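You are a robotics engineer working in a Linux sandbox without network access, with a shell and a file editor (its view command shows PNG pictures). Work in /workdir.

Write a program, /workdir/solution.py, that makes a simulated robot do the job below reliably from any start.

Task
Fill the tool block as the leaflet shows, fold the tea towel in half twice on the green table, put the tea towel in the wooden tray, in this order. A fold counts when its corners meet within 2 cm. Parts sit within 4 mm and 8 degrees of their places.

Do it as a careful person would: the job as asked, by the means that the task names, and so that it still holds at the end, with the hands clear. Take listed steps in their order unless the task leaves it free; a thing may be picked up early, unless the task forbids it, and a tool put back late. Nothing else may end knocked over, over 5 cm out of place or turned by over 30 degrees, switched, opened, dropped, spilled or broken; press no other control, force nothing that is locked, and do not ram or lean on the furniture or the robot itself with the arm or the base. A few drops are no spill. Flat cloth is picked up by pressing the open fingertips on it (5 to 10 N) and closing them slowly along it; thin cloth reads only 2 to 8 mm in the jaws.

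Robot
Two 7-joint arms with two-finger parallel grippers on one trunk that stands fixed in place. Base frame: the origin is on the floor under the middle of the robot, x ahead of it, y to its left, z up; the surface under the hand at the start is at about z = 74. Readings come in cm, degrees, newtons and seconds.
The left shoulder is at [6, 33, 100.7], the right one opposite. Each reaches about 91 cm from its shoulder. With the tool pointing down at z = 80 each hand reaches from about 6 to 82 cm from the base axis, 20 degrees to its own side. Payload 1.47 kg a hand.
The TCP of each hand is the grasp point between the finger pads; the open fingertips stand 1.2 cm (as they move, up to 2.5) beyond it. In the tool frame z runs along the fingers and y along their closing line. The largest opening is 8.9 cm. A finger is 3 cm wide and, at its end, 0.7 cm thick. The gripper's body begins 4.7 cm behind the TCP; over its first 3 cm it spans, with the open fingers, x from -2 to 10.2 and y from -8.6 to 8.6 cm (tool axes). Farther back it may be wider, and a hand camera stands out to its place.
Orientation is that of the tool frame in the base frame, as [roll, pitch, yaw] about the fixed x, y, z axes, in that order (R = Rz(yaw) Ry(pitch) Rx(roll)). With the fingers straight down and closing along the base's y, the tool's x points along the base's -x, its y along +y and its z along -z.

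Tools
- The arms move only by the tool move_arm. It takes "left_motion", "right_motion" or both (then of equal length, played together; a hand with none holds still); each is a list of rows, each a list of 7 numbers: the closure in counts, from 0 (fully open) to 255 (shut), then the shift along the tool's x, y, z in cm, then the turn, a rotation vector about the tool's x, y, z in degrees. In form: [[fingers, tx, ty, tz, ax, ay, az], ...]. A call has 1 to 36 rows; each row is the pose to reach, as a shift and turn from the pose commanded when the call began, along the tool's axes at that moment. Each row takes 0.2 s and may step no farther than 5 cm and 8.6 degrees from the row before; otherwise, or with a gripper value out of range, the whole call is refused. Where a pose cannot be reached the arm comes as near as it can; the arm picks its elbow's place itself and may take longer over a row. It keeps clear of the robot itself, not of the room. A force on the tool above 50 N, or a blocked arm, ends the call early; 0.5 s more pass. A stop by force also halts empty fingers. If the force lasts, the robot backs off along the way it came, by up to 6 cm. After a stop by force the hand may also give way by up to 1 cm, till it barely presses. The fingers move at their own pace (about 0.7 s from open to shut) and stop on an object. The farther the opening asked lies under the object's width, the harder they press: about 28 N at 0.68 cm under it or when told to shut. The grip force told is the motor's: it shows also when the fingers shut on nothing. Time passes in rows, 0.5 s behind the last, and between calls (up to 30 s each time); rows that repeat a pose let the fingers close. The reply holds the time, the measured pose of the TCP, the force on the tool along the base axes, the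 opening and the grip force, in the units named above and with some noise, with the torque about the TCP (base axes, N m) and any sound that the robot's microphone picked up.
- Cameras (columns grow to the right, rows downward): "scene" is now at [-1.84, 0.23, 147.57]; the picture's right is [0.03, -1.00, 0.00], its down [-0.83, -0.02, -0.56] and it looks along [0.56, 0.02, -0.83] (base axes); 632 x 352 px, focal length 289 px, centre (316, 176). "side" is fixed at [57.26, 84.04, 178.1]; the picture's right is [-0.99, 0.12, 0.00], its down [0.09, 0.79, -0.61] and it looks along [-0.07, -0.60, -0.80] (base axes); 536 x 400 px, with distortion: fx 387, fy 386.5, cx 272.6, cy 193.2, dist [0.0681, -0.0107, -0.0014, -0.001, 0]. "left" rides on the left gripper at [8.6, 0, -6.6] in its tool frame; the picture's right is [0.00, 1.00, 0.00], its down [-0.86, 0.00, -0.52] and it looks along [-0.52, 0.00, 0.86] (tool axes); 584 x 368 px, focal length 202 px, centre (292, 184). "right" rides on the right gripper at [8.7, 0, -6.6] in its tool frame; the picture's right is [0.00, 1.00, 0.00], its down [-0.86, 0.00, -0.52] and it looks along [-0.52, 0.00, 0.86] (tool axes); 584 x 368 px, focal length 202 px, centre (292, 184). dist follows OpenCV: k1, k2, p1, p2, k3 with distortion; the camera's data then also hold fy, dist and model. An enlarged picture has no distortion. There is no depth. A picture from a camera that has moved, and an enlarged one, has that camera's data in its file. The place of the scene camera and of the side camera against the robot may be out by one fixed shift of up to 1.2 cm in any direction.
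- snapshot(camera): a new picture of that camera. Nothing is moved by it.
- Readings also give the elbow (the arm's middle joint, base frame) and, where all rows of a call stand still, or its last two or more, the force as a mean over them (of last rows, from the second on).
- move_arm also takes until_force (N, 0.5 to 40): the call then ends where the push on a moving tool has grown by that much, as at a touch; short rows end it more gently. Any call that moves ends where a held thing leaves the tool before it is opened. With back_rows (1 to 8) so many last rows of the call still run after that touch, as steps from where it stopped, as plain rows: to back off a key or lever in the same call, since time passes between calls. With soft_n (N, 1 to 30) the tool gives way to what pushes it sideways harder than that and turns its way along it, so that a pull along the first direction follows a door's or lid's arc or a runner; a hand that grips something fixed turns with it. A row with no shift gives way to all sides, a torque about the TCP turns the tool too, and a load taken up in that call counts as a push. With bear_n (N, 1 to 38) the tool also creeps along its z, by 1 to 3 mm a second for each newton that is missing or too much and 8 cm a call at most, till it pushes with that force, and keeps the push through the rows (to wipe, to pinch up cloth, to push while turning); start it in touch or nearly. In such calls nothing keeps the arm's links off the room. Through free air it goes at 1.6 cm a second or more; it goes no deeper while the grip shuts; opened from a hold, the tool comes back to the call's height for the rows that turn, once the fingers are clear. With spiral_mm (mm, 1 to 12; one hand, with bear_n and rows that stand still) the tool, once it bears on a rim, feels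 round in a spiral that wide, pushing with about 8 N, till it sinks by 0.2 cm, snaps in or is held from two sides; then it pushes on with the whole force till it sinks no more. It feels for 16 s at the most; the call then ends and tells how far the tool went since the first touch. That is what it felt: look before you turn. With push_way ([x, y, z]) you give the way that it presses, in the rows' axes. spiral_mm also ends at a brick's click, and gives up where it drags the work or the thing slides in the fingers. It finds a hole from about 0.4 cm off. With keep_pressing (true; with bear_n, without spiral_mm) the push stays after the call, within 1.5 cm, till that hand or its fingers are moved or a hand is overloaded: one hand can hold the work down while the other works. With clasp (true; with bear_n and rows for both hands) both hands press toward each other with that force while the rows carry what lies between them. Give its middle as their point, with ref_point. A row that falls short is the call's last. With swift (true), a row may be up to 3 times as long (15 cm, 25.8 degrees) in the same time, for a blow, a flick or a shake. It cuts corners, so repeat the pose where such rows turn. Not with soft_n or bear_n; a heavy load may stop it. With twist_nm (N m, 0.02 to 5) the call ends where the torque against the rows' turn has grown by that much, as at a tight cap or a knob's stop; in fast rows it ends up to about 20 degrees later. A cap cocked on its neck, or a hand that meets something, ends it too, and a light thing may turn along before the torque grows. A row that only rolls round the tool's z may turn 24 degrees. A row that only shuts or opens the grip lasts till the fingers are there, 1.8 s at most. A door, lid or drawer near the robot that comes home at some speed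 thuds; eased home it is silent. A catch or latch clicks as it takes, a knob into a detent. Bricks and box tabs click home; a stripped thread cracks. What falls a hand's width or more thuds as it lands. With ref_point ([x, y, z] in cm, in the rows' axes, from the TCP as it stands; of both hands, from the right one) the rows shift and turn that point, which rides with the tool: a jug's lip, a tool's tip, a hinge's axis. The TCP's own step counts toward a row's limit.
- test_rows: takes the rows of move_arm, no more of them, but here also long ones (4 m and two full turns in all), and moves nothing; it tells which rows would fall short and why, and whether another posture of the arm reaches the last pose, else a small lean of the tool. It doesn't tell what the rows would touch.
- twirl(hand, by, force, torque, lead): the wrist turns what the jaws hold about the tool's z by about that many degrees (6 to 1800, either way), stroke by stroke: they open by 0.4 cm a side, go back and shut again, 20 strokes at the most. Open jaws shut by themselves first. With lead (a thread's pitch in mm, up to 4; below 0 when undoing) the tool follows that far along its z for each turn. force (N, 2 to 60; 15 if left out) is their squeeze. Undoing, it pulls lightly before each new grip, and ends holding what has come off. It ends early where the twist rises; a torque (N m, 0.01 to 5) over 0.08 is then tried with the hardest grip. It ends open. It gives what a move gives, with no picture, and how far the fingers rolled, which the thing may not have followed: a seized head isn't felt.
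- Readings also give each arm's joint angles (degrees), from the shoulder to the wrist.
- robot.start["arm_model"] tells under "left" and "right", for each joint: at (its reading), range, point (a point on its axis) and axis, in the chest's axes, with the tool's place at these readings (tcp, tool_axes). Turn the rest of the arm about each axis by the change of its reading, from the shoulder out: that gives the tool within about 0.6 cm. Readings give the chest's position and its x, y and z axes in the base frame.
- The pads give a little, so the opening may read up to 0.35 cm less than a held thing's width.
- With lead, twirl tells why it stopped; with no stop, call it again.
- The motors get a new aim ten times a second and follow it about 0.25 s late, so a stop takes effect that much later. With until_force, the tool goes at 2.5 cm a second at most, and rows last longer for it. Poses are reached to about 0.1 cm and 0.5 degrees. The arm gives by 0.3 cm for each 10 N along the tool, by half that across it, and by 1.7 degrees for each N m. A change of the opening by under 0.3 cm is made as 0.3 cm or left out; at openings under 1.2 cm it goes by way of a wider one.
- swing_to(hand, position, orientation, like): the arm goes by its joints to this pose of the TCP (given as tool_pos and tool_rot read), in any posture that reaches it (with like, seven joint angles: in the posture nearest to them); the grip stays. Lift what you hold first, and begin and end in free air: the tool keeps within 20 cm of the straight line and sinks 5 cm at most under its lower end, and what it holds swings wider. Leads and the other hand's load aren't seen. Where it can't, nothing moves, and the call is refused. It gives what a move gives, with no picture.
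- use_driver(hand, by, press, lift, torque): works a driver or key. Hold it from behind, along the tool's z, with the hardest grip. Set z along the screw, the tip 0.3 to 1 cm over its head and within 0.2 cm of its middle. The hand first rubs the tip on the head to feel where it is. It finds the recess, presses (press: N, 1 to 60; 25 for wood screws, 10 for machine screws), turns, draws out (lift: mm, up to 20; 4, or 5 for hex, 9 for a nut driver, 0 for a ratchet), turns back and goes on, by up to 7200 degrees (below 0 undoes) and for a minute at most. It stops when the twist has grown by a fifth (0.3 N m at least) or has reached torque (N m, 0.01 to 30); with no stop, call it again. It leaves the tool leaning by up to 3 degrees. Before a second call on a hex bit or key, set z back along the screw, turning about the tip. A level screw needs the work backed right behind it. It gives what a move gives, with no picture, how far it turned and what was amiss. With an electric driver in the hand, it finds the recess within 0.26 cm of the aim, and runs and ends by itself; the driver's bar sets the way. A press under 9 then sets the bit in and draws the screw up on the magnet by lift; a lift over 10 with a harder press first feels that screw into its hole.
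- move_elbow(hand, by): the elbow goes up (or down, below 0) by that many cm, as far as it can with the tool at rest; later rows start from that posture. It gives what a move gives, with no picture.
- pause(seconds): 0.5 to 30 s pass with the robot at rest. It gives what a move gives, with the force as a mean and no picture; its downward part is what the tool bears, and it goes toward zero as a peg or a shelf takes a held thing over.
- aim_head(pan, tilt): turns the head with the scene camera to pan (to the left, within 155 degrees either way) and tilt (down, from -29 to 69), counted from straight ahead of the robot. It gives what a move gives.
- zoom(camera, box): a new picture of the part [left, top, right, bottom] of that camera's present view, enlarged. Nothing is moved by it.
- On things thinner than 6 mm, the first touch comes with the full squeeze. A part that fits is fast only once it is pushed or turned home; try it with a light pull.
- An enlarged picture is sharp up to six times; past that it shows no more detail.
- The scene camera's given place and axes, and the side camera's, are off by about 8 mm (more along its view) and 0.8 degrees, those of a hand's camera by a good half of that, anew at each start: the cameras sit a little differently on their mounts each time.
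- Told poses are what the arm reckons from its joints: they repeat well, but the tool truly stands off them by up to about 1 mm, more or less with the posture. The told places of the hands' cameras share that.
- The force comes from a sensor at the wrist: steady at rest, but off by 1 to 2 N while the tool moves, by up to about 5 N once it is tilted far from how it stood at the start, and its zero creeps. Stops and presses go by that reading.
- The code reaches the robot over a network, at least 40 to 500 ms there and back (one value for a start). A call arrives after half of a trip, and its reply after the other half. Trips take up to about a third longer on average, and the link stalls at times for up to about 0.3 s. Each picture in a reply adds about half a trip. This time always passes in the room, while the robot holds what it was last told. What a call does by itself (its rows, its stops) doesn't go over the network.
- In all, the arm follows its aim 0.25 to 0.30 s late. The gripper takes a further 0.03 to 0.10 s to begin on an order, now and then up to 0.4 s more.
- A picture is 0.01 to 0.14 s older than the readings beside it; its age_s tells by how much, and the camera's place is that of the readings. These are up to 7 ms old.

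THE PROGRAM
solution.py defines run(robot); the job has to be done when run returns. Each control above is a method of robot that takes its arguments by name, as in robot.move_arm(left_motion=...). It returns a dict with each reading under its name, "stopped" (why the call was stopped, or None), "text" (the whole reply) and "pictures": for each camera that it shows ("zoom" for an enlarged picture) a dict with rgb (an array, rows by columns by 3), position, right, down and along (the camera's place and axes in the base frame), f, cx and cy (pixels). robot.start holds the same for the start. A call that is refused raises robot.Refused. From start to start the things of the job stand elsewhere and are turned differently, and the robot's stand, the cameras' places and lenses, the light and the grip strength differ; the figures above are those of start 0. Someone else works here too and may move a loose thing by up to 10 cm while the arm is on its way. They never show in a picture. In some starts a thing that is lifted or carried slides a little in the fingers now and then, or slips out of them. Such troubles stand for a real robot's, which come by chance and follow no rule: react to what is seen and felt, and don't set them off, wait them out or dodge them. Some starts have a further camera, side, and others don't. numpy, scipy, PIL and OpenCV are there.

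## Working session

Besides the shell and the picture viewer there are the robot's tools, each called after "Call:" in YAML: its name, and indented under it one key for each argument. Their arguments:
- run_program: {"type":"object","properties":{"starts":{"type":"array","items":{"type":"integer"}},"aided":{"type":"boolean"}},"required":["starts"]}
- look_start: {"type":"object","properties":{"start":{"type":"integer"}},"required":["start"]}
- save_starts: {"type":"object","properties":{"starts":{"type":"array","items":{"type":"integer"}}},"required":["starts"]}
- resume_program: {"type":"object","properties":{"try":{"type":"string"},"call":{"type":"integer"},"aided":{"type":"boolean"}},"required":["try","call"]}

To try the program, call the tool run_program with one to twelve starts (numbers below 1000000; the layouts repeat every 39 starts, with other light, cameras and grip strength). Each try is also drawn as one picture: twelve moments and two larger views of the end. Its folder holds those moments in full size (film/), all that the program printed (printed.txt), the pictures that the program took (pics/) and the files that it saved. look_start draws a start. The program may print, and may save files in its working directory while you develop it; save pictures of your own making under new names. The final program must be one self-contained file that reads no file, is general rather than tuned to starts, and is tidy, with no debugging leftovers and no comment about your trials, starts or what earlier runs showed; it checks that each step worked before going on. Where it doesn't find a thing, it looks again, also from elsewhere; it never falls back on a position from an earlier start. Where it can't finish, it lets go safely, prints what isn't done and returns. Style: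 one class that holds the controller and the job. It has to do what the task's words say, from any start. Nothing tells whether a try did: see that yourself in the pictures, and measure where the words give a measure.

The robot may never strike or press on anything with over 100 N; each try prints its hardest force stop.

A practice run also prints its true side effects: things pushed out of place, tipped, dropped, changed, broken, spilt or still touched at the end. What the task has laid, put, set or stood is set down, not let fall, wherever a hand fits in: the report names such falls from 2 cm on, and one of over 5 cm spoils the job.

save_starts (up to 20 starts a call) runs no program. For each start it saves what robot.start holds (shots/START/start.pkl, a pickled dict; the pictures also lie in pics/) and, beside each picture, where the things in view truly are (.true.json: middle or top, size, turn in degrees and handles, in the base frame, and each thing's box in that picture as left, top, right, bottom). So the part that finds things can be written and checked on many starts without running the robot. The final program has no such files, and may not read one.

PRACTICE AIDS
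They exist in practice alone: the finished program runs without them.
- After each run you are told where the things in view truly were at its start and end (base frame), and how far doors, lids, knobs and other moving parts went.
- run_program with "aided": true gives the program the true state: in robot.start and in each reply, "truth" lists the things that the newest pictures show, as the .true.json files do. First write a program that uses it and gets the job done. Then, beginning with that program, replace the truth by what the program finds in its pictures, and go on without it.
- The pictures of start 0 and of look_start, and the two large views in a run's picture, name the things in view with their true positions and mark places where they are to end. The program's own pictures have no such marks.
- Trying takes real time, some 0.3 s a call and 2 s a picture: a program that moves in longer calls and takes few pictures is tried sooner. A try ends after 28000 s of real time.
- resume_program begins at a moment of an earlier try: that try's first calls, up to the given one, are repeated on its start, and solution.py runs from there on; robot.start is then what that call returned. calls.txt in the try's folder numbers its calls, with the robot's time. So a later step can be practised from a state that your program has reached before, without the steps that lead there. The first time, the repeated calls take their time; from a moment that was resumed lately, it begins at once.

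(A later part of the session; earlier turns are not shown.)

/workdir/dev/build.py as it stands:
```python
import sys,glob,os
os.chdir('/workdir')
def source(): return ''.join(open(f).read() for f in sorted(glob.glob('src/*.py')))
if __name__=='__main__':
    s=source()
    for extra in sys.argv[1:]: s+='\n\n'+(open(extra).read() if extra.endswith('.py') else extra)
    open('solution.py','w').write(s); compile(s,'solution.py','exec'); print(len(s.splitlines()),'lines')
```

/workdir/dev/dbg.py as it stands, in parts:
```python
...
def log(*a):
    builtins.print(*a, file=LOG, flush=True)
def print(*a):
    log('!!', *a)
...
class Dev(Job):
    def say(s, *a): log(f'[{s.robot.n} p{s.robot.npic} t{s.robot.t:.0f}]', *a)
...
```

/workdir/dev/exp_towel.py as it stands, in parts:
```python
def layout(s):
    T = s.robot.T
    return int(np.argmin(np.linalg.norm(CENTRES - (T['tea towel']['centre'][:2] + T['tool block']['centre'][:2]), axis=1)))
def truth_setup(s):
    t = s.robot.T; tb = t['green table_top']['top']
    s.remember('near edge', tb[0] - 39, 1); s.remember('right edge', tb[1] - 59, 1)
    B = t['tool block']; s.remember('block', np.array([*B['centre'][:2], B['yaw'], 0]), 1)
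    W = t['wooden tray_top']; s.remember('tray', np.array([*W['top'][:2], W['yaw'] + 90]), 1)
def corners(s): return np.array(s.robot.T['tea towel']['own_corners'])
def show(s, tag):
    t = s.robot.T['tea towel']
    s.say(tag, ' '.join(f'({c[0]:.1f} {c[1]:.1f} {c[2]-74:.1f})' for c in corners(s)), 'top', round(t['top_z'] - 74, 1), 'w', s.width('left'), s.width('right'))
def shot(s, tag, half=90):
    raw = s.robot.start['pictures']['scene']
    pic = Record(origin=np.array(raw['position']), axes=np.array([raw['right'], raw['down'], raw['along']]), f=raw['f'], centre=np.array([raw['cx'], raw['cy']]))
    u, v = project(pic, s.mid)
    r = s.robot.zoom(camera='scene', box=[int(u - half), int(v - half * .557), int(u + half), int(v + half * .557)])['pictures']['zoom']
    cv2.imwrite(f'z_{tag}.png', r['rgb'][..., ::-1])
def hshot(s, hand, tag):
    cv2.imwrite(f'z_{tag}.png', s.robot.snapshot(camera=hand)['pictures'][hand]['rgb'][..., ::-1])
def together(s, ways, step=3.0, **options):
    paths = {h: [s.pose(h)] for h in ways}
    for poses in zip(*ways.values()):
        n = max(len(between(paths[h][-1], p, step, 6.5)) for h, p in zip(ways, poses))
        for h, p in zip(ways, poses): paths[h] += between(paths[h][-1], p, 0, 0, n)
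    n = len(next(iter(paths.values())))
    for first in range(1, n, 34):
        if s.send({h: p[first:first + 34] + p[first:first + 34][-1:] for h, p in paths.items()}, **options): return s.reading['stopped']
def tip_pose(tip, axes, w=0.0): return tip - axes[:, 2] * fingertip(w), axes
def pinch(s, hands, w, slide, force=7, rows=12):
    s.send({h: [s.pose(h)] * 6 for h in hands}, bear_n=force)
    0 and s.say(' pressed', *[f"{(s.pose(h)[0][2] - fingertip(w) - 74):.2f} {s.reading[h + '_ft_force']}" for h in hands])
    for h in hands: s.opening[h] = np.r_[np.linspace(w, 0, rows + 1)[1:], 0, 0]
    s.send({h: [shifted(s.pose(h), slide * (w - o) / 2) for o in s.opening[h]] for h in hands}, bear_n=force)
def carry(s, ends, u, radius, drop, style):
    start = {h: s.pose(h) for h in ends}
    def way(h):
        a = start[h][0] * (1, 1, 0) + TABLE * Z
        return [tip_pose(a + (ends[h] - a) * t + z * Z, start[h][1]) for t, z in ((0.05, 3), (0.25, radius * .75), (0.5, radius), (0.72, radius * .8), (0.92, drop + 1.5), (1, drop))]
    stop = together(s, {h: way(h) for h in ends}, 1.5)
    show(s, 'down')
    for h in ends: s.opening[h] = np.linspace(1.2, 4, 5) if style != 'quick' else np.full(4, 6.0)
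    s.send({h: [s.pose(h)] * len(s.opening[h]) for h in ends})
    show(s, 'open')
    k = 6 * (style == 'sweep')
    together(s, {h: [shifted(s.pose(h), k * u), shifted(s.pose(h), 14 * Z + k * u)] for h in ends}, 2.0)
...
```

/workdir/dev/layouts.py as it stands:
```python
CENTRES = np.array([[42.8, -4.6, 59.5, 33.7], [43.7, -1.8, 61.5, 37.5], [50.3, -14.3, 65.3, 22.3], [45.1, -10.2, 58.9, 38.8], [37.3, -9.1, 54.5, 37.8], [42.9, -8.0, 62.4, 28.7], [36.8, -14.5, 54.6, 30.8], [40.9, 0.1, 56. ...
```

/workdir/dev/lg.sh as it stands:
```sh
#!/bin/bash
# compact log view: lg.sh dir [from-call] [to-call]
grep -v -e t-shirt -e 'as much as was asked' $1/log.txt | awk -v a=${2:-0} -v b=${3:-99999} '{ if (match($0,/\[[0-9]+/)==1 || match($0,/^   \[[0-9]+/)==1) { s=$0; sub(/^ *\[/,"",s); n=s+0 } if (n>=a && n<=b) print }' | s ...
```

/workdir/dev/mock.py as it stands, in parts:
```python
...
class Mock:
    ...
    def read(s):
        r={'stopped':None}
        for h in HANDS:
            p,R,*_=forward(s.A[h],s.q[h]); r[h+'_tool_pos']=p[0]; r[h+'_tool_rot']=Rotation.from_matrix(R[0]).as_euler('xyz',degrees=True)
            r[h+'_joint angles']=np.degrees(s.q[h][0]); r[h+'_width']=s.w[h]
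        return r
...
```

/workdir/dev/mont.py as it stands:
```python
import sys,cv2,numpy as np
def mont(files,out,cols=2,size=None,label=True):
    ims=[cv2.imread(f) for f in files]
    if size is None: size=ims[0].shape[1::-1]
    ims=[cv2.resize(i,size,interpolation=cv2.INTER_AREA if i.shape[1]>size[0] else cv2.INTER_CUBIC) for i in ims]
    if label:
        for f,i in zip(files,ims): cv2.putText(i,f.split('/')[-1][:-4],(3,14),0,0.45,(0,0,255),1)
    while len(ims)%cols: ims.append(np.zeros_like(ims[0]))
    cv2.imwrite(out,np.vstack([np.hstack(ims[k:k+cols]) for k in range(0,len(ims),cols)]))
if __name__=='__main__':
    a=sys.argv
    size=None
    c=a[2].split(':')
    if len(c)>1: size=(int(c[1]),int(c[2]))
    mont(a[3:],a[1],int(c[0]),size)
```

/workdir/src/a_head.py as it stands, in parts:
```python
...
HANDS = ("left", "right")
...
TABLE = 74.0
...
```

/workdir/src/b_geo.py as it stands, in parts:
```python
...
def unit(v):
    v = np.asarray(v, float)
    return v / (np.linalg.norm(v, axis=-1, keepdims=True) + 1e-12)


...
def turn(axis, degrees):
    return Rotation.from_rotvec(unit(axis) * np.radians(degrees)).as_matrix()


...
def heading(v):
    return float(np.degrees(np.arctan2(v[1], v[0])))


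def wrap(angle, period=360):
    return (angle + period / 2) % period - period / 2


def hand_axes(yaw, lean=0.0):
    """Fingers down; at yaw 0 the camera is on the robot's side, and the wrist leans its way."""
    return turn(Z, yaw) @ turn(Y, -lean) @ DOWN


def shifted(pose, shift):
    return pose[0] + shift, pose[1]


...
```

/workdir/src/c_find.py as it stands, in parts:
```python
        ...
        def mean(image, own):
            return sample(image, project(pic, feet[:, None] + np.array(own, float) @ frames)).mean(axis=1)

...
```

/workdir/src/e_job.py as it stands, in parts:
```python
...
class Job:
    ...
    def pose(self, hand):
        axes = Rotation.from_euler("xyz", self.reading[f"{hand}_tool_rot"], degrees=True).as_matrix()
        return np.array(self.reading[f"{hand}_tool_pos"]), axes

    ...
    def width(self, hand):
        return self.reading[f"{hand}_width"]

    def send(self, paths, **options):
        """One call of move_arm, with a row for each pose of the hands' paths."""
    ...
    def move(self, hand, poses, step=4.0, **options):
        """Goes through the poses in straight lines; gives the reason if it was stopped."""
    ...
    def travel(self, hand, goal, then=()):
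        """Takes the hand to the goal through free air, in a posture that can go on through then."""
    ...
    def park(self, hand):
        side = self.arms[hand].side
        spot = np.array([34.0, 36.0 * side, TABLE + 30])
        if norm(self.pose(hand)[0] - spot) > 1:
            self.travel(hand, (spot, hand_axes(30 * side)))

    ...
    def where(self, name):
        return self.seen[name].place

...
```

View /workdir/view/a.png

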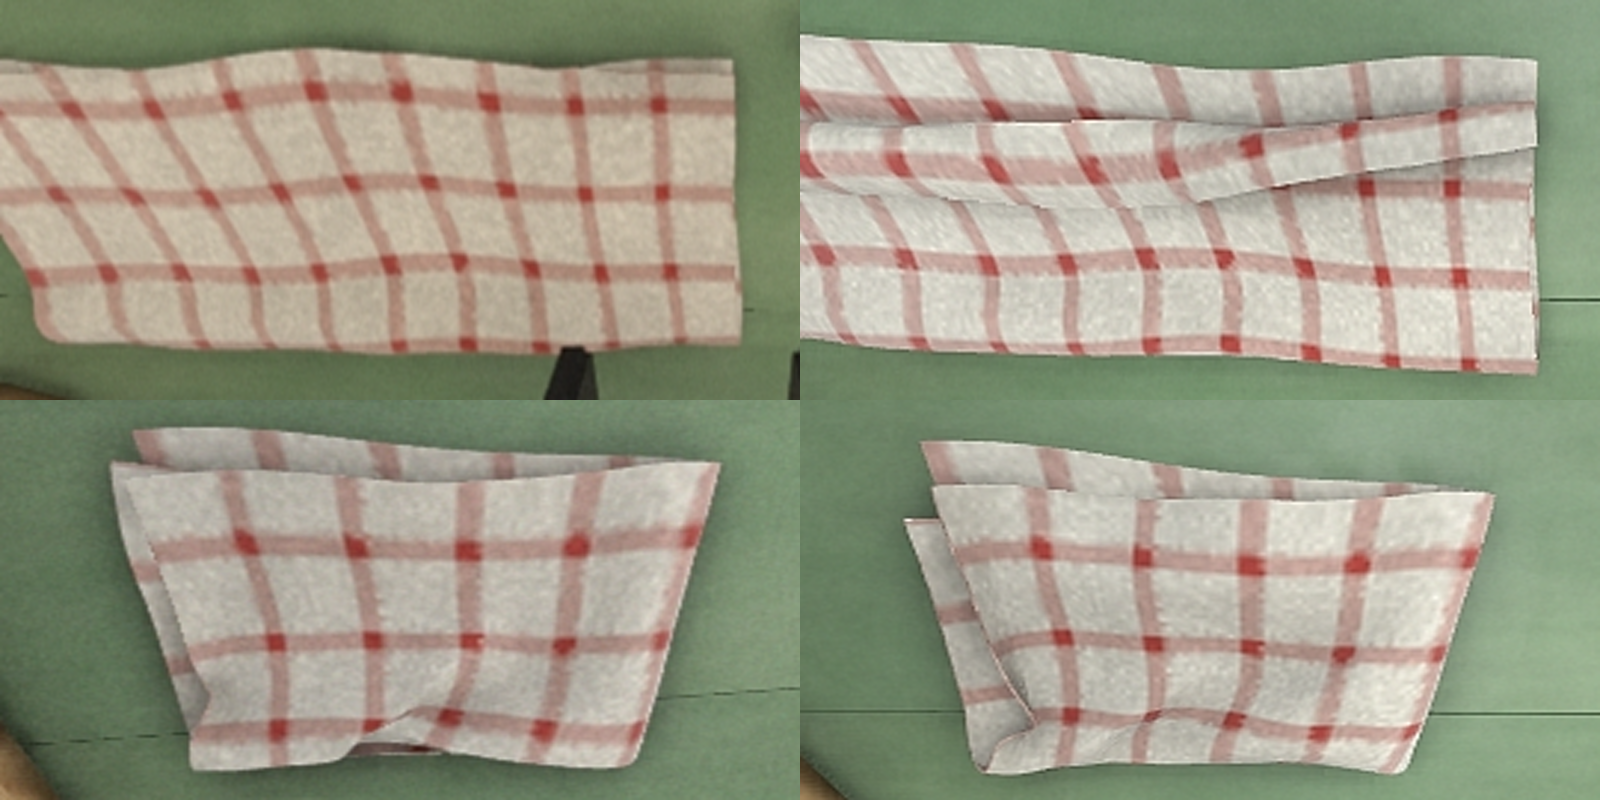

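```bash
cd /workdir && python - <<'E'
import pickle,numpy as np
T=pickle.load(open('dev/truth.pkl','rb')); ok=[]
for i in range(39):
    t=T[i]; c=np.array(t['tea towel']['own_corners'])[:,:2]
    V=np.array([t[k]['centre'][:2] for k in t if 'vial' in k])
    bad=any(((abs(V[:,1]-(p[1]+s*2.2))<4.5)&(V[:,0]<p[0]+7.5)).any() for p,s in((c[1],1),(c[2],-1)))
    side=((V[:,0]<c[2,0])&(V[:,1]<c[2,1]+7)&(V[:,1]>c[1,1]-5)).any()
    tools=min(t[k]['centre'][1]-7.5 for k in t if 'little' in k and t[k]['centre'][0]<c[3,0]+13)-c[3,1]
    if not bad and not side: ok.append((i,round(tools,1)))
print(ok)
E
```

```text
[(0, np.float64(3.0)), (1, np.float64(1.5)), (3, np.float64(9.3)), (4, np.float64(5.9)), (10, np.float64(10.1)), (11, np.float64(4.0)), (17, np.float64(-0.1)), (19, np.float64(10.4)), (21, np.float64(7.5)), (24, np.float64(-0.3)), (30, np.float64(4.6)), (31, np.float64(11.7)), (36, np.float64(3.7))]
```

```bash
cd /workdir && python - <<'E'
s=open('dev/exp_towel.py').read()
a=s.index('def show'); b=s.index('def shot')
s=s[:a]+'''def show(s, tag):
    c = corners(s); d = c - c[0]
    s.say(tag, f'{c[0][0]:.0f} {c[0][1]:.0f}', ' '.join(f'({p[0]:.1f} {p[1]:.1f} {p[2]:.1f})' for p in ((d[1], c[2] - c[3]) if tag == 'fold1' else d[1:])), 'top', round(s.robot.T['tea towel']['top_z'] - 74, 1))
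'''+s[b:]
a=s.index('def carry'); s=s[:a]+'''def release(s, hands, u, opening, down, reach):
    for h in hands: s.opening[h] = np.linspace(1.5, opening, 5)
    s.send({h: [s.pose(h)] * 5 for h in hands})
    together(s, {h: [shifted(s.pose(h), 0.5 * u - down * Z), shifted(s.pose(h), reach * u - down * Z)] for h in hands}, 0.7)
    together(s, {h: [shifted(s.pose(h), 14 * Z)] for h in hands}, 3.0)
def carry(s, ends, u, radius, drop, sweep):
    start = {h: s.pose(h) for h in ends}
    def way(h):
        a = start[h][0] * (1, 1, 0) + TABLE * Z
        return [tip_pose(a + (ends[h] - a) * t + z * Z, start[h][1]) for t, z in ((0.05, 3), (0.25, radius * .75), (0.5, radius), (0.72, radius * .8), (0.92, drop + 2), (1, drop))]
    w0 = [s.width(h) for h in ends]
    stop = together(s, {h: way(h) for h in ends}, 1.5)
    s.say(' w', w0, [s.width(h) for h in ends])
    release(s, ends, u, 4, drop - sweep, 7)
def fold1(s, drop, sweep, e=4, w=5, short=4):
    NR, FR, FL, NL = corners(s) * (1, 1, 0) + TABLE * Z
    u = unit(NR + NL - FR - FL); v = unit(FL + NL - FR - NR); yaw = heading(-u)
    src = {'left': FL - 2.2 * v, 'right': FR + 2.2 * v}
    R = {'left': hand_axes(yaw + 90), 'right': hand_axes(yaw - 90)}
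    if s.pose('right')[0][1] > FR[1] + 8: s.park('right')
    for h in HANDS:
        s.opening[h] = w
        tip = src[h] + u * (e - w / 2)
        s.travel(h, tip_pose(tip + 8 * Z, R[h], w), [tip_pose(tip, R[h], w), tip_pose(tip + 26 * u + Z, R[h])])
    together(s, {h: [tip_pose(src[h] + u * (e - w / 2) + 0.6 * Z, R[h], w)] for h in HANDS}, 2.0)
    pinch(s, HANDS, w, 0 * u)
    NR, _, _, NL = corners(s) * (1, 1, 0) + TABLE * Z
    carry(s, {'left': NL - 2.2 * v - short * u, 'right': NR + 2.2 * v - short * u}, u, 10, drop, sweep)
    show(s, 'fold1')
    s.park('left')
def fold2(s, e, w, tilt, across, drop, sweep):
    c = corners(s) * (1, 1, 0) + TABLE * Z
    A, B = (c[2] + c[3]) / 2, (c[0] + c[1]) / 2
    u = unit(B - A); v = np.cross(Z, u); h = 'right'
    R = turn(v, -tilt) @ hand_axes(heading(v))
    tip = A + v * across + u * (e - w / 2)
    s.opening[h] = w
    s.travel(h, tip_pose(tip + 6 * Z, R, w), [tip_pose(tip, R, w), tip_pose(tip + 38 * u + Z, R)])
    s.move(h, [tip_pose(tip + 0.9 * Z, R, w)], 3.0)
    pinch(s, [h], w, 0 * u)
    c = corners(s) * (1, 1, 0) + TABLE * Z
    carry(s, {h: (c[0] + c[1]) / 2 + v * across - e * u}, u, 15, drop, sweep)
    show(s, 'fold2')
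    s.move(h, [shifted(s.pose(h), -14 * u + 3 * v)]); hshot(s, h, '1fold2')
    return u, v, B
def to_tray(s, u, v, B, e, w, flip):
    h = 'right'; c = corners(s) * (1, 1, 0) + TABLE * Z
    R = hand_axes(heading(v)); tip = c.mean(axis=0) - 19.9 * u + 6.8 * v + u * (e - w / 2)
    s.opening[h] = w
    s.move(h, [tip_pose(tip + 5 * Z, R, w), tip_pose(tip + 1.4 * Z, R, w)], 3.0)
    pinch(s, [h], w, 0 * u); w0 = s.width(h)
    t = s.where('tray'); a = turn(Z, wrap(t[2], 180)) @ X; mid = np.r_[t[:2], TABLE + 0.5]
    R2 = hand_axes(heading(a) - 90); d = -a if flip else a; L = 20 - e
    p = s.pose(h)[0] * (1, 1, 0) + TABLE * Z
    together(s, {h: [tip_pose(p + 8 * u + 12 * Z, R), tip_pose(p + 12 * u + (L + 6) * Z, R), tip_pose(mid - 10 * d + (L + 6) * Z, R2)]}, 2.0)
    show(s, ' hang'); s.say(' w', w0, s.width(h))
    together(s, {h: [tip_pose(mid - 10.5 * d + (L - 1) * Z, R2), tip_pose(mid + (L - 10.5) * d + 2.5 * Z, R2), tip_pose(mid + (L - 10.5) * d + 1.6 * Z, R2)]}, 1.2)
    release(s, [h], d, 4, 0, 3.5 if flip else 0.6)
    show(s, 'tray'); s.say(' off', np.subtract(s.robot.T['tea towel']['centre'], mid))
    s.move(h, [(mid + 22 * Z, R2)]); hshot(s, h, '2tray')
def MAIN(s):
    truth_setup(s); del s.seen['block']; i = layout(s)
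    P = {0: ((1.2, .9), (4, 5, 0, 7, 2, 1.5), (5, 7, 0)),
         1: ((1.0, .6), (5, 7, 0, 6, 2, 1.3), (5, 7, 1)),
         3: ((1.5, 1.2), (4, 5, 2, 6, 2.5, 1.8), (4, 6, 1)),
         4: ((0.9, .9), (6.7, 6, 0, 6, 2, 1.5), (4, 6, 0)),
         10: ((1.5, .7), (4.2, 6, 2, 5, 2, 1.2), (6, 8, 1)),
         11: ((1.2, .9), (6, 8, 0, 5, 2, 1.5), (6, 8, 0))}[i]
    log(P); fold1(s, *P[0]); to_tray(s, *fold2(s, *P[1]), *P[2])
'''
open('dev/exp_towel.py','w').write(s)
E
cat > dev/res.sh <<'E'
#!/bin/bash
# res.sh run cols w h starts...
r=$1; c=$2; shift; shift
for i in "$@"; do echo "== $i"; dev/lg.sh runs/${r}_start$i | grep -v '^ *File\|^ *\^\|^ *~\|swing\|^$' | cut -c1-170; done
python dev/mont.py view/a.png $c $(for i in "$@"; do ls runs/${r}_start$i/z_*.png 2>/dev/null; done)
E
chmod +x dev/res.sh; sed -i "s|f.split('/')\[-1\]\[:-4\]|f.split('start')[-1][:-4]|" dev/mont.py
python dev/build.py dev/dbg.py dev/layouts.py dev/exp_towel.py
```

```text
1597 lines
```

Call:
run_program:
  starts: [0,1,3,4,10,11]
  aided: true

```text
start 0: the program ran to its end; ended at 111 s after 33 calls; force stops 0; side effects: none; picture: runs/014_start0/film.png
truly, at the start (base frame, cm): tool block middle [59.5, 33.7, 76.0], turned 89.0 degrees; little spade middle [41.1, 30.8, 74.7], turned -174.0 degrees; little rake middle [29.5, 25.2, 74.7], turned -180.0 degrees; little tamper middle [45.3, 33.1, 74.7], turned -180.0 degrees; little brush middle [35.3, 31.6, 74.7], turned 179.0 degrees; little dibber middle [50.7, 32.6, 74.7], turned 167.0 degrees; gravel vial middle [66.4, 6.8, 77.0], turned 146.0 degrees; sand vial middle [83.0, -2.7, 77.0], turned 166.0 degrees; charcoal vial middle [67.6, -9.2, 77.0], turned -148.0 degrees; chalk vial middle [84.6,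 5.7, 77.0], turned 20.0 degrees; bark vial middle [64.5, 16.8, 77.0], turned -86.0 degrees; tea towel middle [42.8, -4.6, 74.1], its own corners [[28.8, -25.6, 74.1], [56.9, -24.7, 74.1], [56.2, 15.5, 74.1], [28.1, 14.7, 74.1]], 100% lying open; green table top [66.5, 0.0, 74.0], turned 90.0 degrees; wooden tray top [58.4, -40.9, 74.5], turned 70.0 degrees; wooden tray middle [58.4, -40.9, 75.4], turned -110.0 degrees
truly, at the end (base frame, cm): tool block middle [59.5, 33.7, 76.0], turned 89.0 degrees; little spade middle [41.1, 30.8, 74.7], turned -174.0 degrees; little rake middle [29.5, 25.2, 74.7], turned -180.0 degrees; little tamper middle [45.3, 33.1, 74.7], turned -180.0 degrees; little brush middle [35.3, 31.6, 74.7], turned 179.0 degrees; little dibber middle [50.7, 32.6, 74.7], turned 167.0 degrees; gravel vial middle [66.4, 6.8, 77.0], turned 146.0 degrees; sand vial middle [83.0, -2.7, 77.0], turned 166.0 degrees; charcoal vial middle [67.6, -9.2, 77.0], turned -148.0 degrees; chalk vial middle [84.6, 5.7, 77.0], turned 20.0 degrees; bark vial middle [64.5, 16.8, 77.0], turned -86.0 degrees; tea towel middle [56.8, -40.0, 75.0], its own corners [[54.2, -31.4, 74.6], [50.7, -29.7, 75.6], [49.2, -32.4, 76.2], [51.5, -31.9, 77.3]], 27% lying open; green table top [66.5, 0.0, 74.0], turned 90.0 degrees; wooden tray top [58.4, -40.9, 74.5], turned 70.0 degrees; wooden tray middle [58.4, -40.9, 75.4], turned -110.0 degrees

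start 1: the program ran to its end; ended at 48 s after 12 calls; force stops 0; side effects: none; picture: runs/014_start1/film.png
truly, at the start (base frame, cm): tool block middle [61.5, 37.5, 76.0], turned -90.0 degrees; little spade middle [40.7, 29.3, 74.7], turned 171.0 degrees; little rake middle [31.8, 28.1, 74.7], turned 173.0 degrees; little tamper middle [45.3, 33.1, 74.7], turned -180.0 degrees; little brush middle [36.1, 31.4, 74.7], turned -180.0 degrees; little dibber middle [50.0, 26.7, 74.7], turned 167.0 degrees; gravel vial middle [78.3, -8.0, 77.0], turned -59.0 degrees; sand vial middle [63.2, -1.7, 77.0], turned -170.0 degrees; charcoal vial middle [73.3, -16.1, 77.0], turned 92.0 degrees; chalk vial middle [69.7, 6.3, 77.0], turned 8.0 degrees; bark vial middle [69.9, -1.0, 77.0], turned 100.0 degrees; tea towel middle [43.7, -1.8, 74.1], its own corners [[27.3, -21.0, 74.1], [55.3, -23.5, 74.1], [59.4, 16.6, 74.1], [31.4, 19.1, 74.1]], 100% lying open; green table top [66.5, 0.0, 74.0], turned 90.0 degrees; wooden tray top [46.1, -38.9, 74.5], turned 99.0 degrees; wooden tray middle [46.1, -38.9, 75.4], turned -81.0 degrees; tool block leaflet middle [78.3, 31.2, 87.3], turned -90.0 degrees
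truly, at the end (base frame, cm): tool block middle [61.5, 37.5, 76.0], turned -90.0 degrees; little spade middle [40.7, 29.3, 74.7], turned 171.0 degrees; little rake middle [31.8, 28.1, 74.7], turned 173.0 degrees; little tamper middle [45.3, 33.1, 74.7], turned -180.0 degrees; little brush middle [36.1, 31.4, 74.7], turned -180.0 degrees; little dibber middle [50.0, 26.7, 74.7], turned 167.0 degrees; gravel vial middle [78.3, -8.0, 77.0], turned -59.0 degrees; sand vial middle [63.2, -1.7, 77.0], turned -170.0 degrees; charcoal vial middle [73.3, -16.1, 77.0], turned 92.0 degrees; chalk vial middle [69.7, 6.3, 77.0], turned 8.0 degrees; bark vial middle [69.9, -1.0, 77.0], turned 100.0 degrees; tea towel middle [32.0, -1.0, 74.2], its own corners [[23.8, -20.7, 71.6], [24.1, -20.1, 75.3], [27.8, 19.1, 75.2], [27.3, 19.2, 74.1]], 52% lying open; green table top [66.5, 0.0, 74.0], turned 90.0 degrees; wooden tray top [46.1, -38.9, 74.5], turned 99.0 degrees; wooden tray middle [46.1, -38.9, 75.4], turned -81.0 degrees

start 3: the program ran to its end; ended at 102 s after 31 calls; force stops 0; side effects: none; picture: runs/014_start3/film.png
truly, at the start (base frame, cm): tool block middle [58.9, 38.8, 76.0], turned 89.0 degrees; little spade middle [39.8, 30.2, 74.7], turned 179.0 degrees; little rake middle [29.9, 28.4, 74.7], turned 175.0 degrees; little tamper middle [44.9, 25.0, 74.7], turned 173.0 degrees; little brush middle [35.4, 26.5, 74.7], turned -177.0 degrees; little dibber middle [50.7, 29.0, 74.7], turned -172.0 degrees; gravel vial middle [62.2, 1.9, 77.0], turned -78.0 degrees; sand vial middle [67.8, -1.5, 77.0], turned -147.0 degrees; charcoal vial middle [82.6, -4.1, 77.0], turned -131.0 degrees; chalk vial middle [67.8, 6.8, 77.0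], turned 26.0 degrees; bark vial middle [77.4, -16.6, 77.0], turned 26.0 degrees; tea towel middle [45.1, -10.2, 74.1], its own corners [[30.1, -30.5, 74.1], [58.3, -30.9, 74.1], [59.4, 9.3, 74.1], [31.3, 9.7, 74.1]], 100% lying open; green table top [66.5, -5.0, 74.0], turned 90.0 degrees; wooden tray top [57.0, -43.2, 74.5], turned 79.0 degrees
truly, at the end (base frame, cm): tool block middle [58.9, 38.8, 76.0], turned 89.0 degrees; little spade middle [39.8, 30.2, 74.7], turned 179.0 degrees; little rake middle [29.9, 28.4, 74.7], turned 175.0 degrees; little tamper middle [44.9, 25.0, 74.7], turned 173.0 degrees; little brush middle [35.4, 26.5, 74.7], turned -177.0 degrees; little dibber middle [50.7, 29.0, 74.7], turned -172.0 degrees; gravel vial middle [62.2, 1.9, 77.0], turned -78.0 degrees; sand vial middle [67.8, -1.5, 77.0], turned -147.0 degrees; charcoal vial middle [82.6, -4.1, 77.0], turned -131.0 degrees; chalk vial middle [67.8, 6.8, 77.0], turned 26.0 degrees; bark vial middle [77.4, -16.6, 77.0], turned 26.0 degrees; tea towel middle [57.4, -43.4, 75.4], its own corners [[70.1, -38.8, 74.6], [68.6, -38.5, 74.6], [67.6, -41.8, 74.6], [60.5, -38.9, 74.6]], 27% lying open; green table top [66.5, -5.0, 74.0], turned 90.0 degrees; wooden tray top [57.0, -43.2, 74.5], turned 79.0 degrees; wooden tray middle [57.0, -43.2, 75.4], turned -101.0 degrees

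start 4: the program ran to its end; ended at 52 s after 14 calls; force stops 0; side effects: none; picture: runs/014_start4/film.png
truly, at the start (base frame, cm): tool block middle [54.5, 37.8, 76.0], turned 87.0 degrees; little spade middle [34.8, 27.3, 74.7], turned -178.0 degrees; little rake middle [26.6, 23.7, 74.7], turned 172.0 degrees; little tamper middle [40.1, 21.5, 74.7], turned -173.0 degrees; little brush middle [31.1, 26.4, 74.7], turned -180.0 degrees; little dibber middle [45.2, 22.4, 74.7], turned -173.0 degrees; gravel vial middle [67.9, 1.4, 77.0], turned -177.0 degrees; sand vial middle [57.4, -9.7, 77.0], turned -55.0 degrees; charcoal vial middle [62.7, -11.6, 77.0], turned -173.0 degrees; chalk vial middle [59.9, 7.2, 77.0], turned 33.0 degrees; bark vial middle [61.5, -2.4, 77.0], turned -97.0 degrees; tea towel middle [37.3, -9.1, 74.1], its own corners [[23.1, -30.0, 74.1], [51.3, -29.3, 74.1], [50.8, 10.9, 74.1], [22.7, 10.3, 74.1]], 100% lying open; green table top [61.5, -5.0, 74.0], turned 90.0 degrees; wooden tray top [39.9, -47.5, 74.5], turned 107.0 degrees; tool block leaflet middle [76.2, 30.0, 87.3], turned -85.0 degrees; wooden tray middle [39.9, -47.5, 75.4], turned -73.0 degrees
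truly, at the end (base frame, cm): tool block middle [54.5, 37.8, 76.0], turned 87.0 degrees; little spade middle [34.8, 27.3, 74.7], turned -178.0 degrees; little rake middle [26.6, 23.7, 74.7], turned 172.0 degrees; little tamper middle [40.1, 21.5, 74.7], turned -173.0 degrees; little brush middle [31.1, 26.4, 74.7], turned -180.0 degrees; little dibber middle [45.2, 22.4, 74.7], turned -173.0 degrees; gravel vial middle [67.9, 1.4, 77.0], turned -177.0 degrees; sand vial middle [57.4, -9.7, 77.0], turned -55.0 degrees; charcoal vial middle [62.7, -11.6, 77.0], turned -173.0 degrees; chalk vial middle [59.9, 7.2, 77.0], turned 33.0 degrees; bark vial middle [61.5, -2.4, 77.0], turned -97.0 degrees; tea towel middle [32.1, -9.4, 74.3], its own corners [[25.4, -30.2, 74.1], [26.3, -29.5, 75.3], [25.6, 10.2, 75.2], [25.1, 10.0, 74.1]], 52% lying open; green table top [61.5, -5.0, 74.0], turned 90.0 degrees; wooden tray middle [39.9, -47.5, 75.4], turned -73.0 degrees

start 10: the program ran to its end; ended at 119 s after 35 calls; force stops 0; side effects: none; picture: runs/014_start10/film.png
truly, at the start (base frame, cm): tool block middle [58.4, 25.4, 76.0], turned -86.0 degrees; little spade middle [40.5, 24.9, 74.7], turned -175.0 degrees; little rake middle [30.4, 25.9, 74.7], turned -173.0 degrees; little tamper middle [45.3, 23.1, 74.7], turned -180.0 degrees; little brush middle [35.7, 23.7, 74.7], turned -178.0 degrees; little dibber middle [49.5, 17.4, 74.7], turned -171.0 degrees; gravel vial middle [61.7, -5.4, 77.0], turned -170.0 degrees; sand vial middle [76.2, -5.6, 77.0], turned -76.0 degrees; charcoal vial middle [79.6, -18.9, 77.0], turned -17.0 degrees; chalk vial middle [73.9, -18.1, 77.0], turned -21.0 degrees; bark vial middle [65.0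, 5.0, 77.0], turned -136.0 degrees; tea towel middle [42.8, -14.1, 74.1], its own corners [[27.4, -34.1, 74.1], [55.6, -35.1, 74.1], [57.5, 5.1, 74.1], [29.4, 6.1, 74.1]], 100% lying open; green table top [66.5, -10.0, 74.0], turned 90.0 degrees; wooden tray top [57.1, -48.0, 74.5], turned 105.0 degrees; tool block leaflet middle [84.9, 22.4, 87.3], turned -85.0 degrees; wooden tray middle [57.1, -48.0, 75.4], turned -75.0 degrees
truly, at the end (base frame, cm): tool block middle [58.4, 25.4, 76.0], turned -86.0 degrees; little spade middle [40.5, 24.9, 74.7], turned -175.0 degrees; little rake middle [30.4, 25.9, 74.7], turned -173.0 degrees; little tamper middle [45.3, 23.1, 74.7], turned -180.0 degrees; little brush middle [35.7, 23.7, 74.7], turned -178.0 degrees; little dibber middle [49.5, 17.4, 74.7], turned -171.0 degrees; gravel vial middle [61.7, -5.4, 77.0], turned -170.0 degrees; sand vial middle [76.2, -5.6, 77.0], turned -76.0 degrees; charcoal vial middle [79.6, -18.9, 77.0], turned -17.0 degrees; chalk vial middle [73.9, -18.1, 77.0], turned -21.0 degrees; bark vial middle [65.0, 5.0, 77.0], turned -136.0 degrees; tea towel middle [58.7, -48.2, 75.4], its own corners [[64.5, -41.5, 74.6], [66.0, -40.3, 74.7], [65.5, -42.5, 74.9], [64.5, -41.4, 74.8]], 26% lying open; green table top [66.5, -10.0, 74.0], turned 90.0 degrees; wooden tray top [57.1, -48.0, 74.5], turned 105.0 degrees; wooden tray middle [57.1, -48.0, 75.4], turned -75.0 degrees; folded yellow t-shirt middle [51.5, 66.8, 77.1], turned -89.0 degrees

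start 11: the program ran to its end; ended at 113 s after 31 calls; force stops 0; side effects: none; picture: runs/014_start11/film.png
truly, at the start (base frame, cm): tool block middle [61.7, 39.0, 76.0], turned 101.0 degrees; little spade middle [40.5, 30.6, 74.7], turned -180.0 degrees; little rake middle [30.1, 37.2, 74.7], turned -176.0 degrees; little tamper middle [44.3, 29.8, 74.7], turned -177.0 degrees; little brush middle [35.9, 29.7, 74.7], turned -179.0 degrees; little dibber middle [51.8, 31.9, 74.7], turned -177.0 degrees; gravel vial middle [64.1, 1.5, 77.0], turned -94.0 degrees; sand vial middle [65.2, -19.1, 77.0], turned -141.0 degrees; charcoal vial middle [79.8, -10.1, 77.0], turned -64.0 degrees; chalk vial middle [69.9, -1.9, 77.0], turned -22.0 degrees; bark vial middle [67.7, 16.5, 77.0], turned -131.0 degrees; tea towel middle [44.1, -1.5, 74.1], its own corners [[29.5, -22.1, 74.1], [57.6, -22.0, 74.1], [58.1, 18.2, 74.1], [29.9, 18.2, 74.1]], 100% lying open; green table top [66.5, 0.0, 74.0], turned 90.0 degrees; wooden tray top [45.1, -39.1, 74.5], turned 111.0 degrees; tool block leaflet middle [81.5, 31.7, 87.3], turned -90.0 degrees; wooden tray middle [45.1, -39.1, 75.4], turned -69.0 degrees
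truly, at the end (base frame, cm): tool block middle [61.7, 39.0, 76.0], turned 101.0 degrees; little spade middle [40.5, 30.6, 74.7], turned -180.0 degrees; little rake middle [30.1, 37.2, 74.7], turned -176.0 degrees; little tamper middle [44.3, 29.8, 74.7], turned -177.0 degrees; little brush middle [35.9, 29.7, 74.7], turned -179.0 degrees; little dibber middle [51.8, 31.9, 74.7], turned -177.0 degrees; gravel vial middle [64.1, 1.5, 77.0], turned -94.0 degrees; sand vial middle [65.2, -19.1, 77.0], turned -141.0 degrees; charcoal vial middle [79.8, -10.1, 77.0], turned -64.0 degrees; chalk vial middle [69.9, -1.9, 77.0], turned -22.0 degrees; bark vial middle [67.7, 16.5, 77.0], turned -131.0 degrees; tea towel middle [43.6, -39.5, 75.4], its own corners [[36.3, -36.1, 74.6], [32.9, -37.0, 76.1], [32.7, -37.2, 76.2], [34.6, -34.4, 75.9]], 26% lying open; green table top [66.5, 0.0, 74.0], turned 90.0 degrees; wooden tray top [45.1, -39.1, 74.5], turned 111.0 degrees; wooden tray middle [45.1, -39.1, 75.4], turned -69.0 degrees
```

```bash
cd /workdir; dev/res.sh 014 4:400:252 0 1 3 4 10 11
```

```text
== 0
((1.2, .9), (4, 5, 0, 7, 2, 1.5), (5, 7, 0))
[9] w [.26, .26] [.26, .26]
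[12] fold1 31 -26 (0.7 .8 1.2) (0.2 .0 .8) top 1.8
[18] w [.69] [.69]
[21] fold2 31 -24 (0.5 .7 .2) (0.2 .3 .3) (-.1 1.0 .6) top 2.6
[27] hang 55 -33 (-4.4 2.6 .9) (-4.8 .0 2.0) (-4.9 1.8 4.4) top 23.9
[27] w .36 .36
[31] tray 54 -31 (-3.5 1.7 1.0) (-5.0 -1.0 1.6) (-2.7 -.5 2.7) top 3.3
[31] off [-1.6 .9 .5]
[33] END real 286 cpu 1
== 1
((1.0, .6), (5, 7, 0, 6, 2, 1.3), (5, 7, 1))
[7] w [.3, .3] [.27, .3]
[10] fold1 24 -21 (0.3 .6 3.7) (0.5 -.1 1.1) top 1.7
Traceback (most recent call last):
RuntimeError: the right hand has no clear way
[12] END real 103 cpu 2
== 3
((1.5, 1.2), (4, 5, 2, 6, 2.5, 1.8), (4, 6, 1))
[7] w [.27, .24] [.27, .24]
[10] fold1 32 -31 (0.7 .7 1.4) (0.4 .0 .9) top 1.8
[16] w [.8] [.77]
[19] fold2 32 -29 (0.3 .7 .2) (0.6 -.1 .3) (0.1 .7 .7) top 2.4
[25] hang 69 -38 (-2.0 .1 1.0) (-2.1 -3.4 .2) (-3.4 -1.3 3.1) top 23.9
[25] w .68 .36
[29] tray 70 -39 (-1.5 .3 .0) (-2.5 -3.0 .0) (-9.6 -.1 .0) top 3.5
[29] off [.4 -.2 .9]
[31] END real 296 cpu 1
== 4
((0.9, .9), (6.7, 6, 0, 6, 2, 1.5), (4, 6, 0))
[9] w [.27, .27] [.27, .27]
[12] fold1 25 -30 (0.9 .7 1.2) (0.5 .2 1.1) top 1.8
 [14] stopped: stopped in row 2 (right hand): the arm was blocked; the commanded pose is now the measured one
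Traceback (most recent call last):
RuntimeError: the right hand didn't get through (stopped in row 2 (right hand): the arm was blocked; the commanded pose is now the measured one)
[14] END real 112 cpu 1
== 10
((1.5, .7), (4.2, 6, 2, 5, 2, 1.2), (6, 8, 1))
[9] w [.4, .23] [.23, .23]
[12] fold1 31 -35 (0.6 .9 1.1) (0.2 -.1 1.0) top 1.9
[20] w [.63] [.63]
[23] fold2 31 -33 (0.3 .8 .2) (0.4 .3 .3) (0.2 1.0 1.0) top 3.1
[29] hang 64 -42 (-.8 .6 2.0) (0.6 -1.2 1.8) (-1.0 .7 4.3) top 23.5
[29] w .84 .36
[33] tray 64 -42 (1.5 1.2 .1) (1.0 -1.0 .3) (0.0 .1 .2) top 4.2
[33] off [1.6 -.2 .9]
[35] END real 336 cpu 2
== 11
((1.2, .9), (6, 8, 0, 5, 2, 1.5), (6, 8, 0))
[7] w [.33, .33] [.26, .26]
[10] fold1 32 -22 (1.0 .5 1.1) (0.3 .0 .9) top 1.8
[16] w [.79] [.33]
[19] fold2 31 -19 (0.7 .6 .3) (0.6 -.2 .5) (0.6 2.7 1.5) top 3.8
[25] hang 37 -36 (-3.9 .0 3.3) (-4.2 -.6 3.4) (-6.1 1.2 8.0) top 24.6
[25] w .82 .4
[29] tray 36 -36 (-3.4 -.9 1.5) (-3.6 -1.1 1.6) (-1.7 1.7 1.3) top 5.3
[29] off [-1.5 -.4 .9]
[31] END real 318 cpu 1
```

View /workdir/view/a.png

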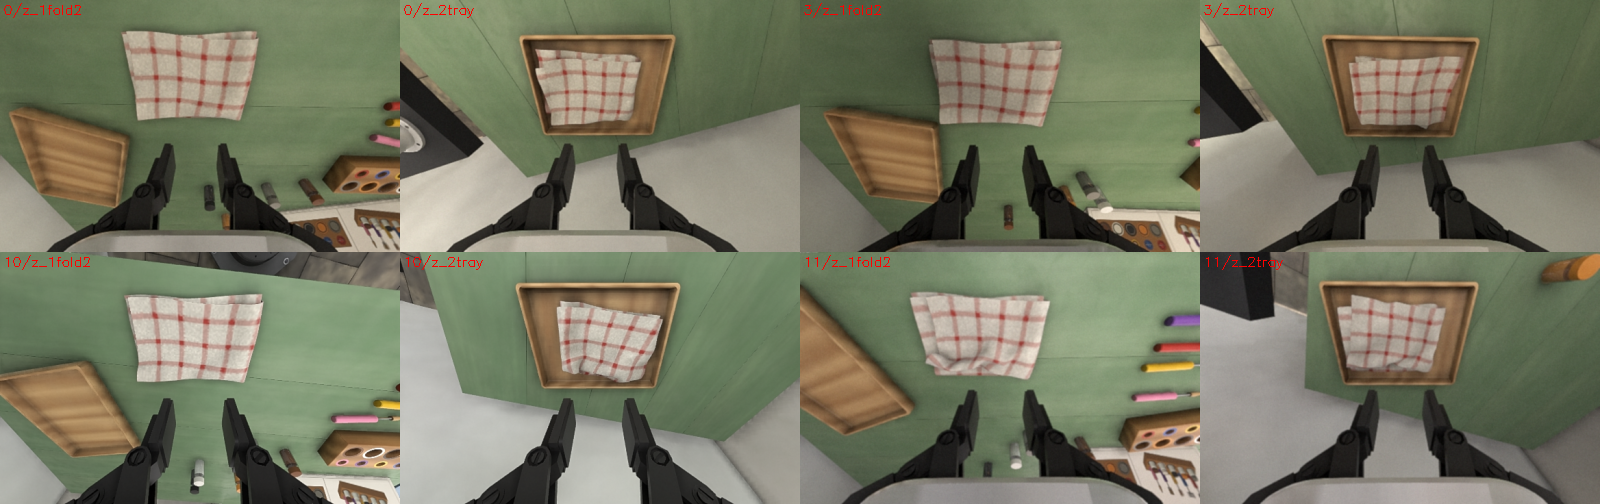

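```bash
cd /workdir && tail -5 runs/014_start4/calls.txt; ls runs/014_start4/film; python dev/mont.py view/a.png 2:700:440 $(ls runs/014_start4/film/* | tail -4)
```

```text
10 39.7 s move_arm
11 44.4 s move_arm
12 46.5 s move_arm
13 50.0 s move_arm
14 52.0 s move_arm
00_0s.png
01_7s.png
02_7s.png
03_14s.png
04_31s.png
05_31s.png
06_37s.png
07_37s.png
08_44s.png
09_50s.png
10_50s.png
11_52s.png
```

View /workdir/view/a.png

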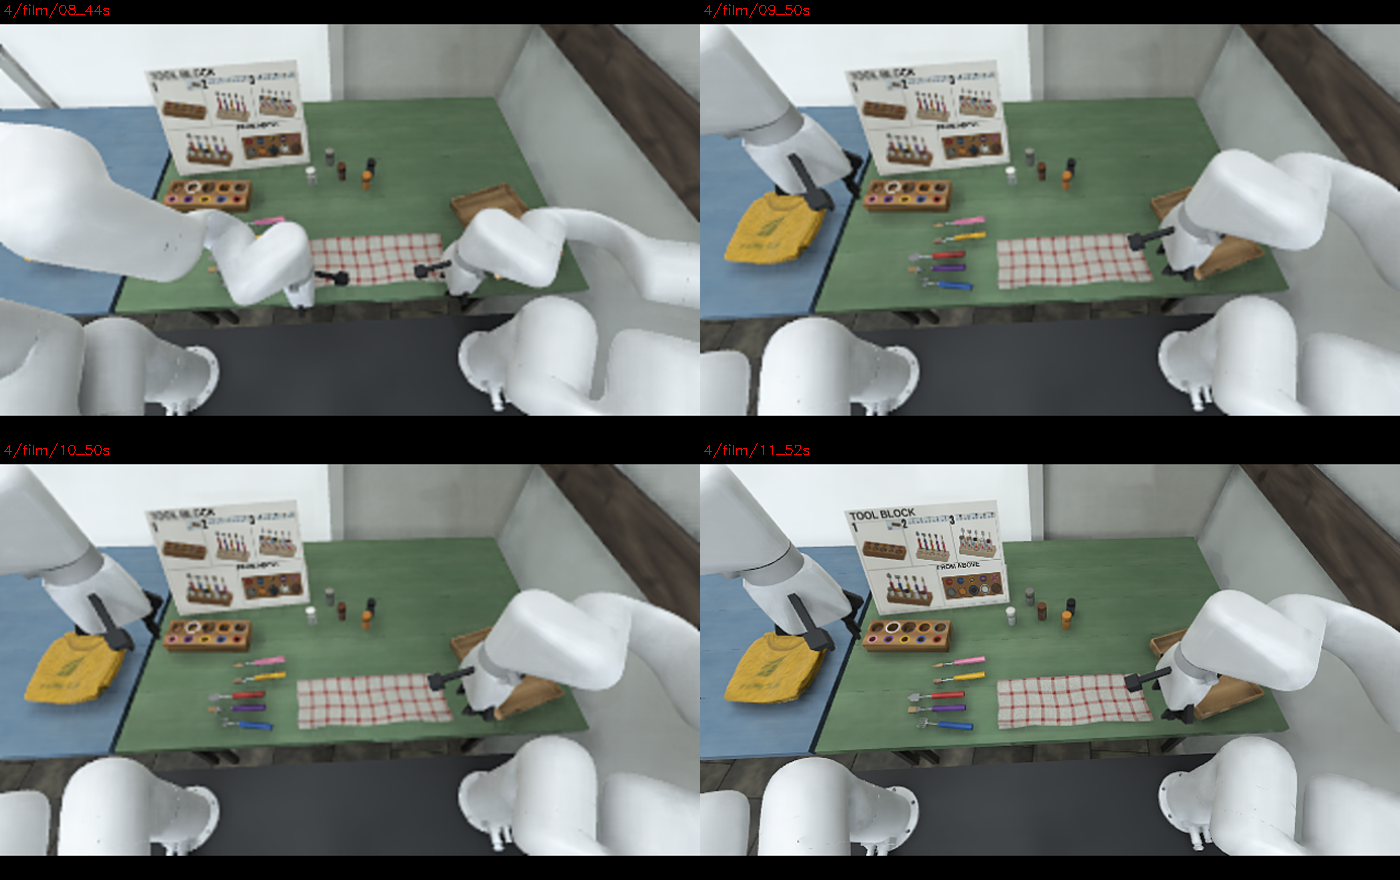

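```bash
cd /workdir && python - <<'E'
s=open('dev/exp_towel.py').read()
s=s.replace('''    pinch(s, HANDS, w, 0 * u)
    NR, _, _, NL''','''    pinch(s, HANDS, w, 0 * u)
    drag = np.clip(31 - NR[0], 0, 6)
    together(s, {h: [shifted(s.pose(h), 0.8 * Z - drag * u)] for h in HANDS}, 1.0)
    NR, _, _, NL''')
s=s.replace("'right': NR + 2.2 * v - short * u}, u, 10, drop, sweep)","'right': NR + 1.8 * v - (short - .3) * u}, u, 10, drop, sweep)")
s=s.replace("""    show(s, 'fold1')
""","""    show(s, 'fold1')
    if pat:
        for h in HANDS: s.opening[h] = 0.0
        spot = {'left': NL - 1.5 * v - 0.9 * u, 'right': NR + 1.5 * v - 0.9 * u}
        together(s, {h: [tip_pose(spot[h] - 2 * u + 4 * Z, R[h]), tip_pose(spot[h] - u + 1.2 * Z, R[h]), tip_pose(spot[h] + .6 * Z, R[h])] for h in HANDS}, 2.0)
        s.send({h: [s.pose(h)] * 8 for h in HANDS}, bear_n=pat)
        together(s, {h: [shifted(s.pose(h), 14 * Z)] for h in HANDS}, 3.0)
        show(s, 'fold1')
""").replace("def fold1(s, drop, sweep, e=4","def fold1(s, drop, sweep, pat, e=4")
a=s.index('def to_tray'); s=s[:a]+'''def to_tray(s, u, v, B, along, across, w, turned, force, ease_n, rise=0):
    h = 'right'; c = corners(s) * (1, 1, 0) + TABLE * Z
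    R = hand_axes(heading(v) - 90 * turned); tip = c.mean(axis=0) - along * u + across * v
    s.opening[h] = w
    s.move(h, [tip_pose(tip + 5 * Z, R, w), tip_pose(tip + 1.5 * Z, R, w)], 3.0)
    if rise:
        s.send({h: [s.pose(h)] * 6}, bear_n=force); p0 = s.pose(h)[0]
        s.opening[h] = np.r_[np.linspace(w, 0, 13)[1:], 0, 0]
        s.send({h: [(p0, turn(v, rise) @ R) for o in s.opening[h]]}, bear_n=force)
    else: pinch(s, [h], w, 0 * u, force, 16)
    w0 = s.width(h)
    t = s.where('tray'); a = turn(Z, wrap(t[2], 180)) @ X; mid = np.r_[t[:2], TABLE + 0.5]
    R2 = hand_axes(heading(a) - 90 - 90 * turned); d = -a; L = 20 - along - w / 2 * (not turned)
    p = s.pose(h)[0] * (1, 1, 0) + TABLE * Z; spot = mid + (10 - along) * d + (across - 6.9) * np.cross(Z, d)
    k = max(L - 6, 0)
    together(s, {h: [tip_pose(p + (L + 6) * Z, R), tip_pose(spot - k * d + (L + 6) * Z, R2)]}, 2.0)
    show(s, ' hang'); s.say(' w', w0, s.width(h)); s.mid = spot + 8 * Z; shot(s, '1hang', 60)
    together(s, {h: [tip_pose(spot - k * d + (L - 1) * Z, R2), tip_pose(spot + 2.0 * Z, R2), tip_pose(spot + 1.0 * Z, R2)]}, 1.2)
    show(s, ' down')
    s.opening[h] = np.linspace(1.5, w, 12)
    if ease_n:
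        o = s.opening[h]; s.opening[h] = 0.0; s.send({h: [s.pose(h)] * 4}, bear_n=ease_n); s.opening[h] = o
        s.send({h: [s.pose(h)] * 12}, bear_n=ease_n)
    else: s.send({h: [s.pose(h)] * 12})
    s.move(h, [shifted(s.pose(h), 5 * Z), (mid + 22 * Z, hand_axes(heading(a) - 90))])
    show(s, 'tray'); s.say(' off', np.subtract(s.robot.T['tea towel']['centre'], mid)); hshot(s, h, '2tray')
def MAIN(s):
    truth_setup(s); del s.seen['block']; i = layout(s)
    P = {0: ((1.2, .9, 6), (4, 5, 0, 6, 2, 1.5), (10, 6.9, 8.8, 0, 7, 4)),
         1: ((1.2, 1.0, 0), (4, 5, 2, 6, 2, 1.5), (10, 6.9, 6, 0, 7, 4)),
         3: ((1.2, 1.0, 10), (4, 5, 0, 5, 2, 1.5), (5, 6, 7, 0, 9, 4)),
         4: ((1.2, .9, 0), (4, 5, 2, 5, 2, 1.5), (8, 6.9, 7, 1, 7, 4)),
         10: ((1.2, .9, 0), (4, 5, 0, 7, 2, 1.5), (7.5, 6, 8.8, 0, 10, 0)),
         11: ((1.2, .9, 3), (4, 5, 2, 7, 2, 1.5), (3.5, 5, 5.5, 0, 9, 4))}[i]
    log(P); fold1(s, *P[0]); to_tray(s, *fold2(s, *P[1]), *P[2])
'''
s=s.replace("    s.move(h, [shifted(s.pose(h), -14 * u + 3 * v)]); hshot(s, h, '1fold2')\n","")
open('dev/exp_towel.py','w').write(s)
E
python dev/build.py dev/dbg.py dev/layouts.py dev/exp_towel.py
```

```text
1616 lines
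```

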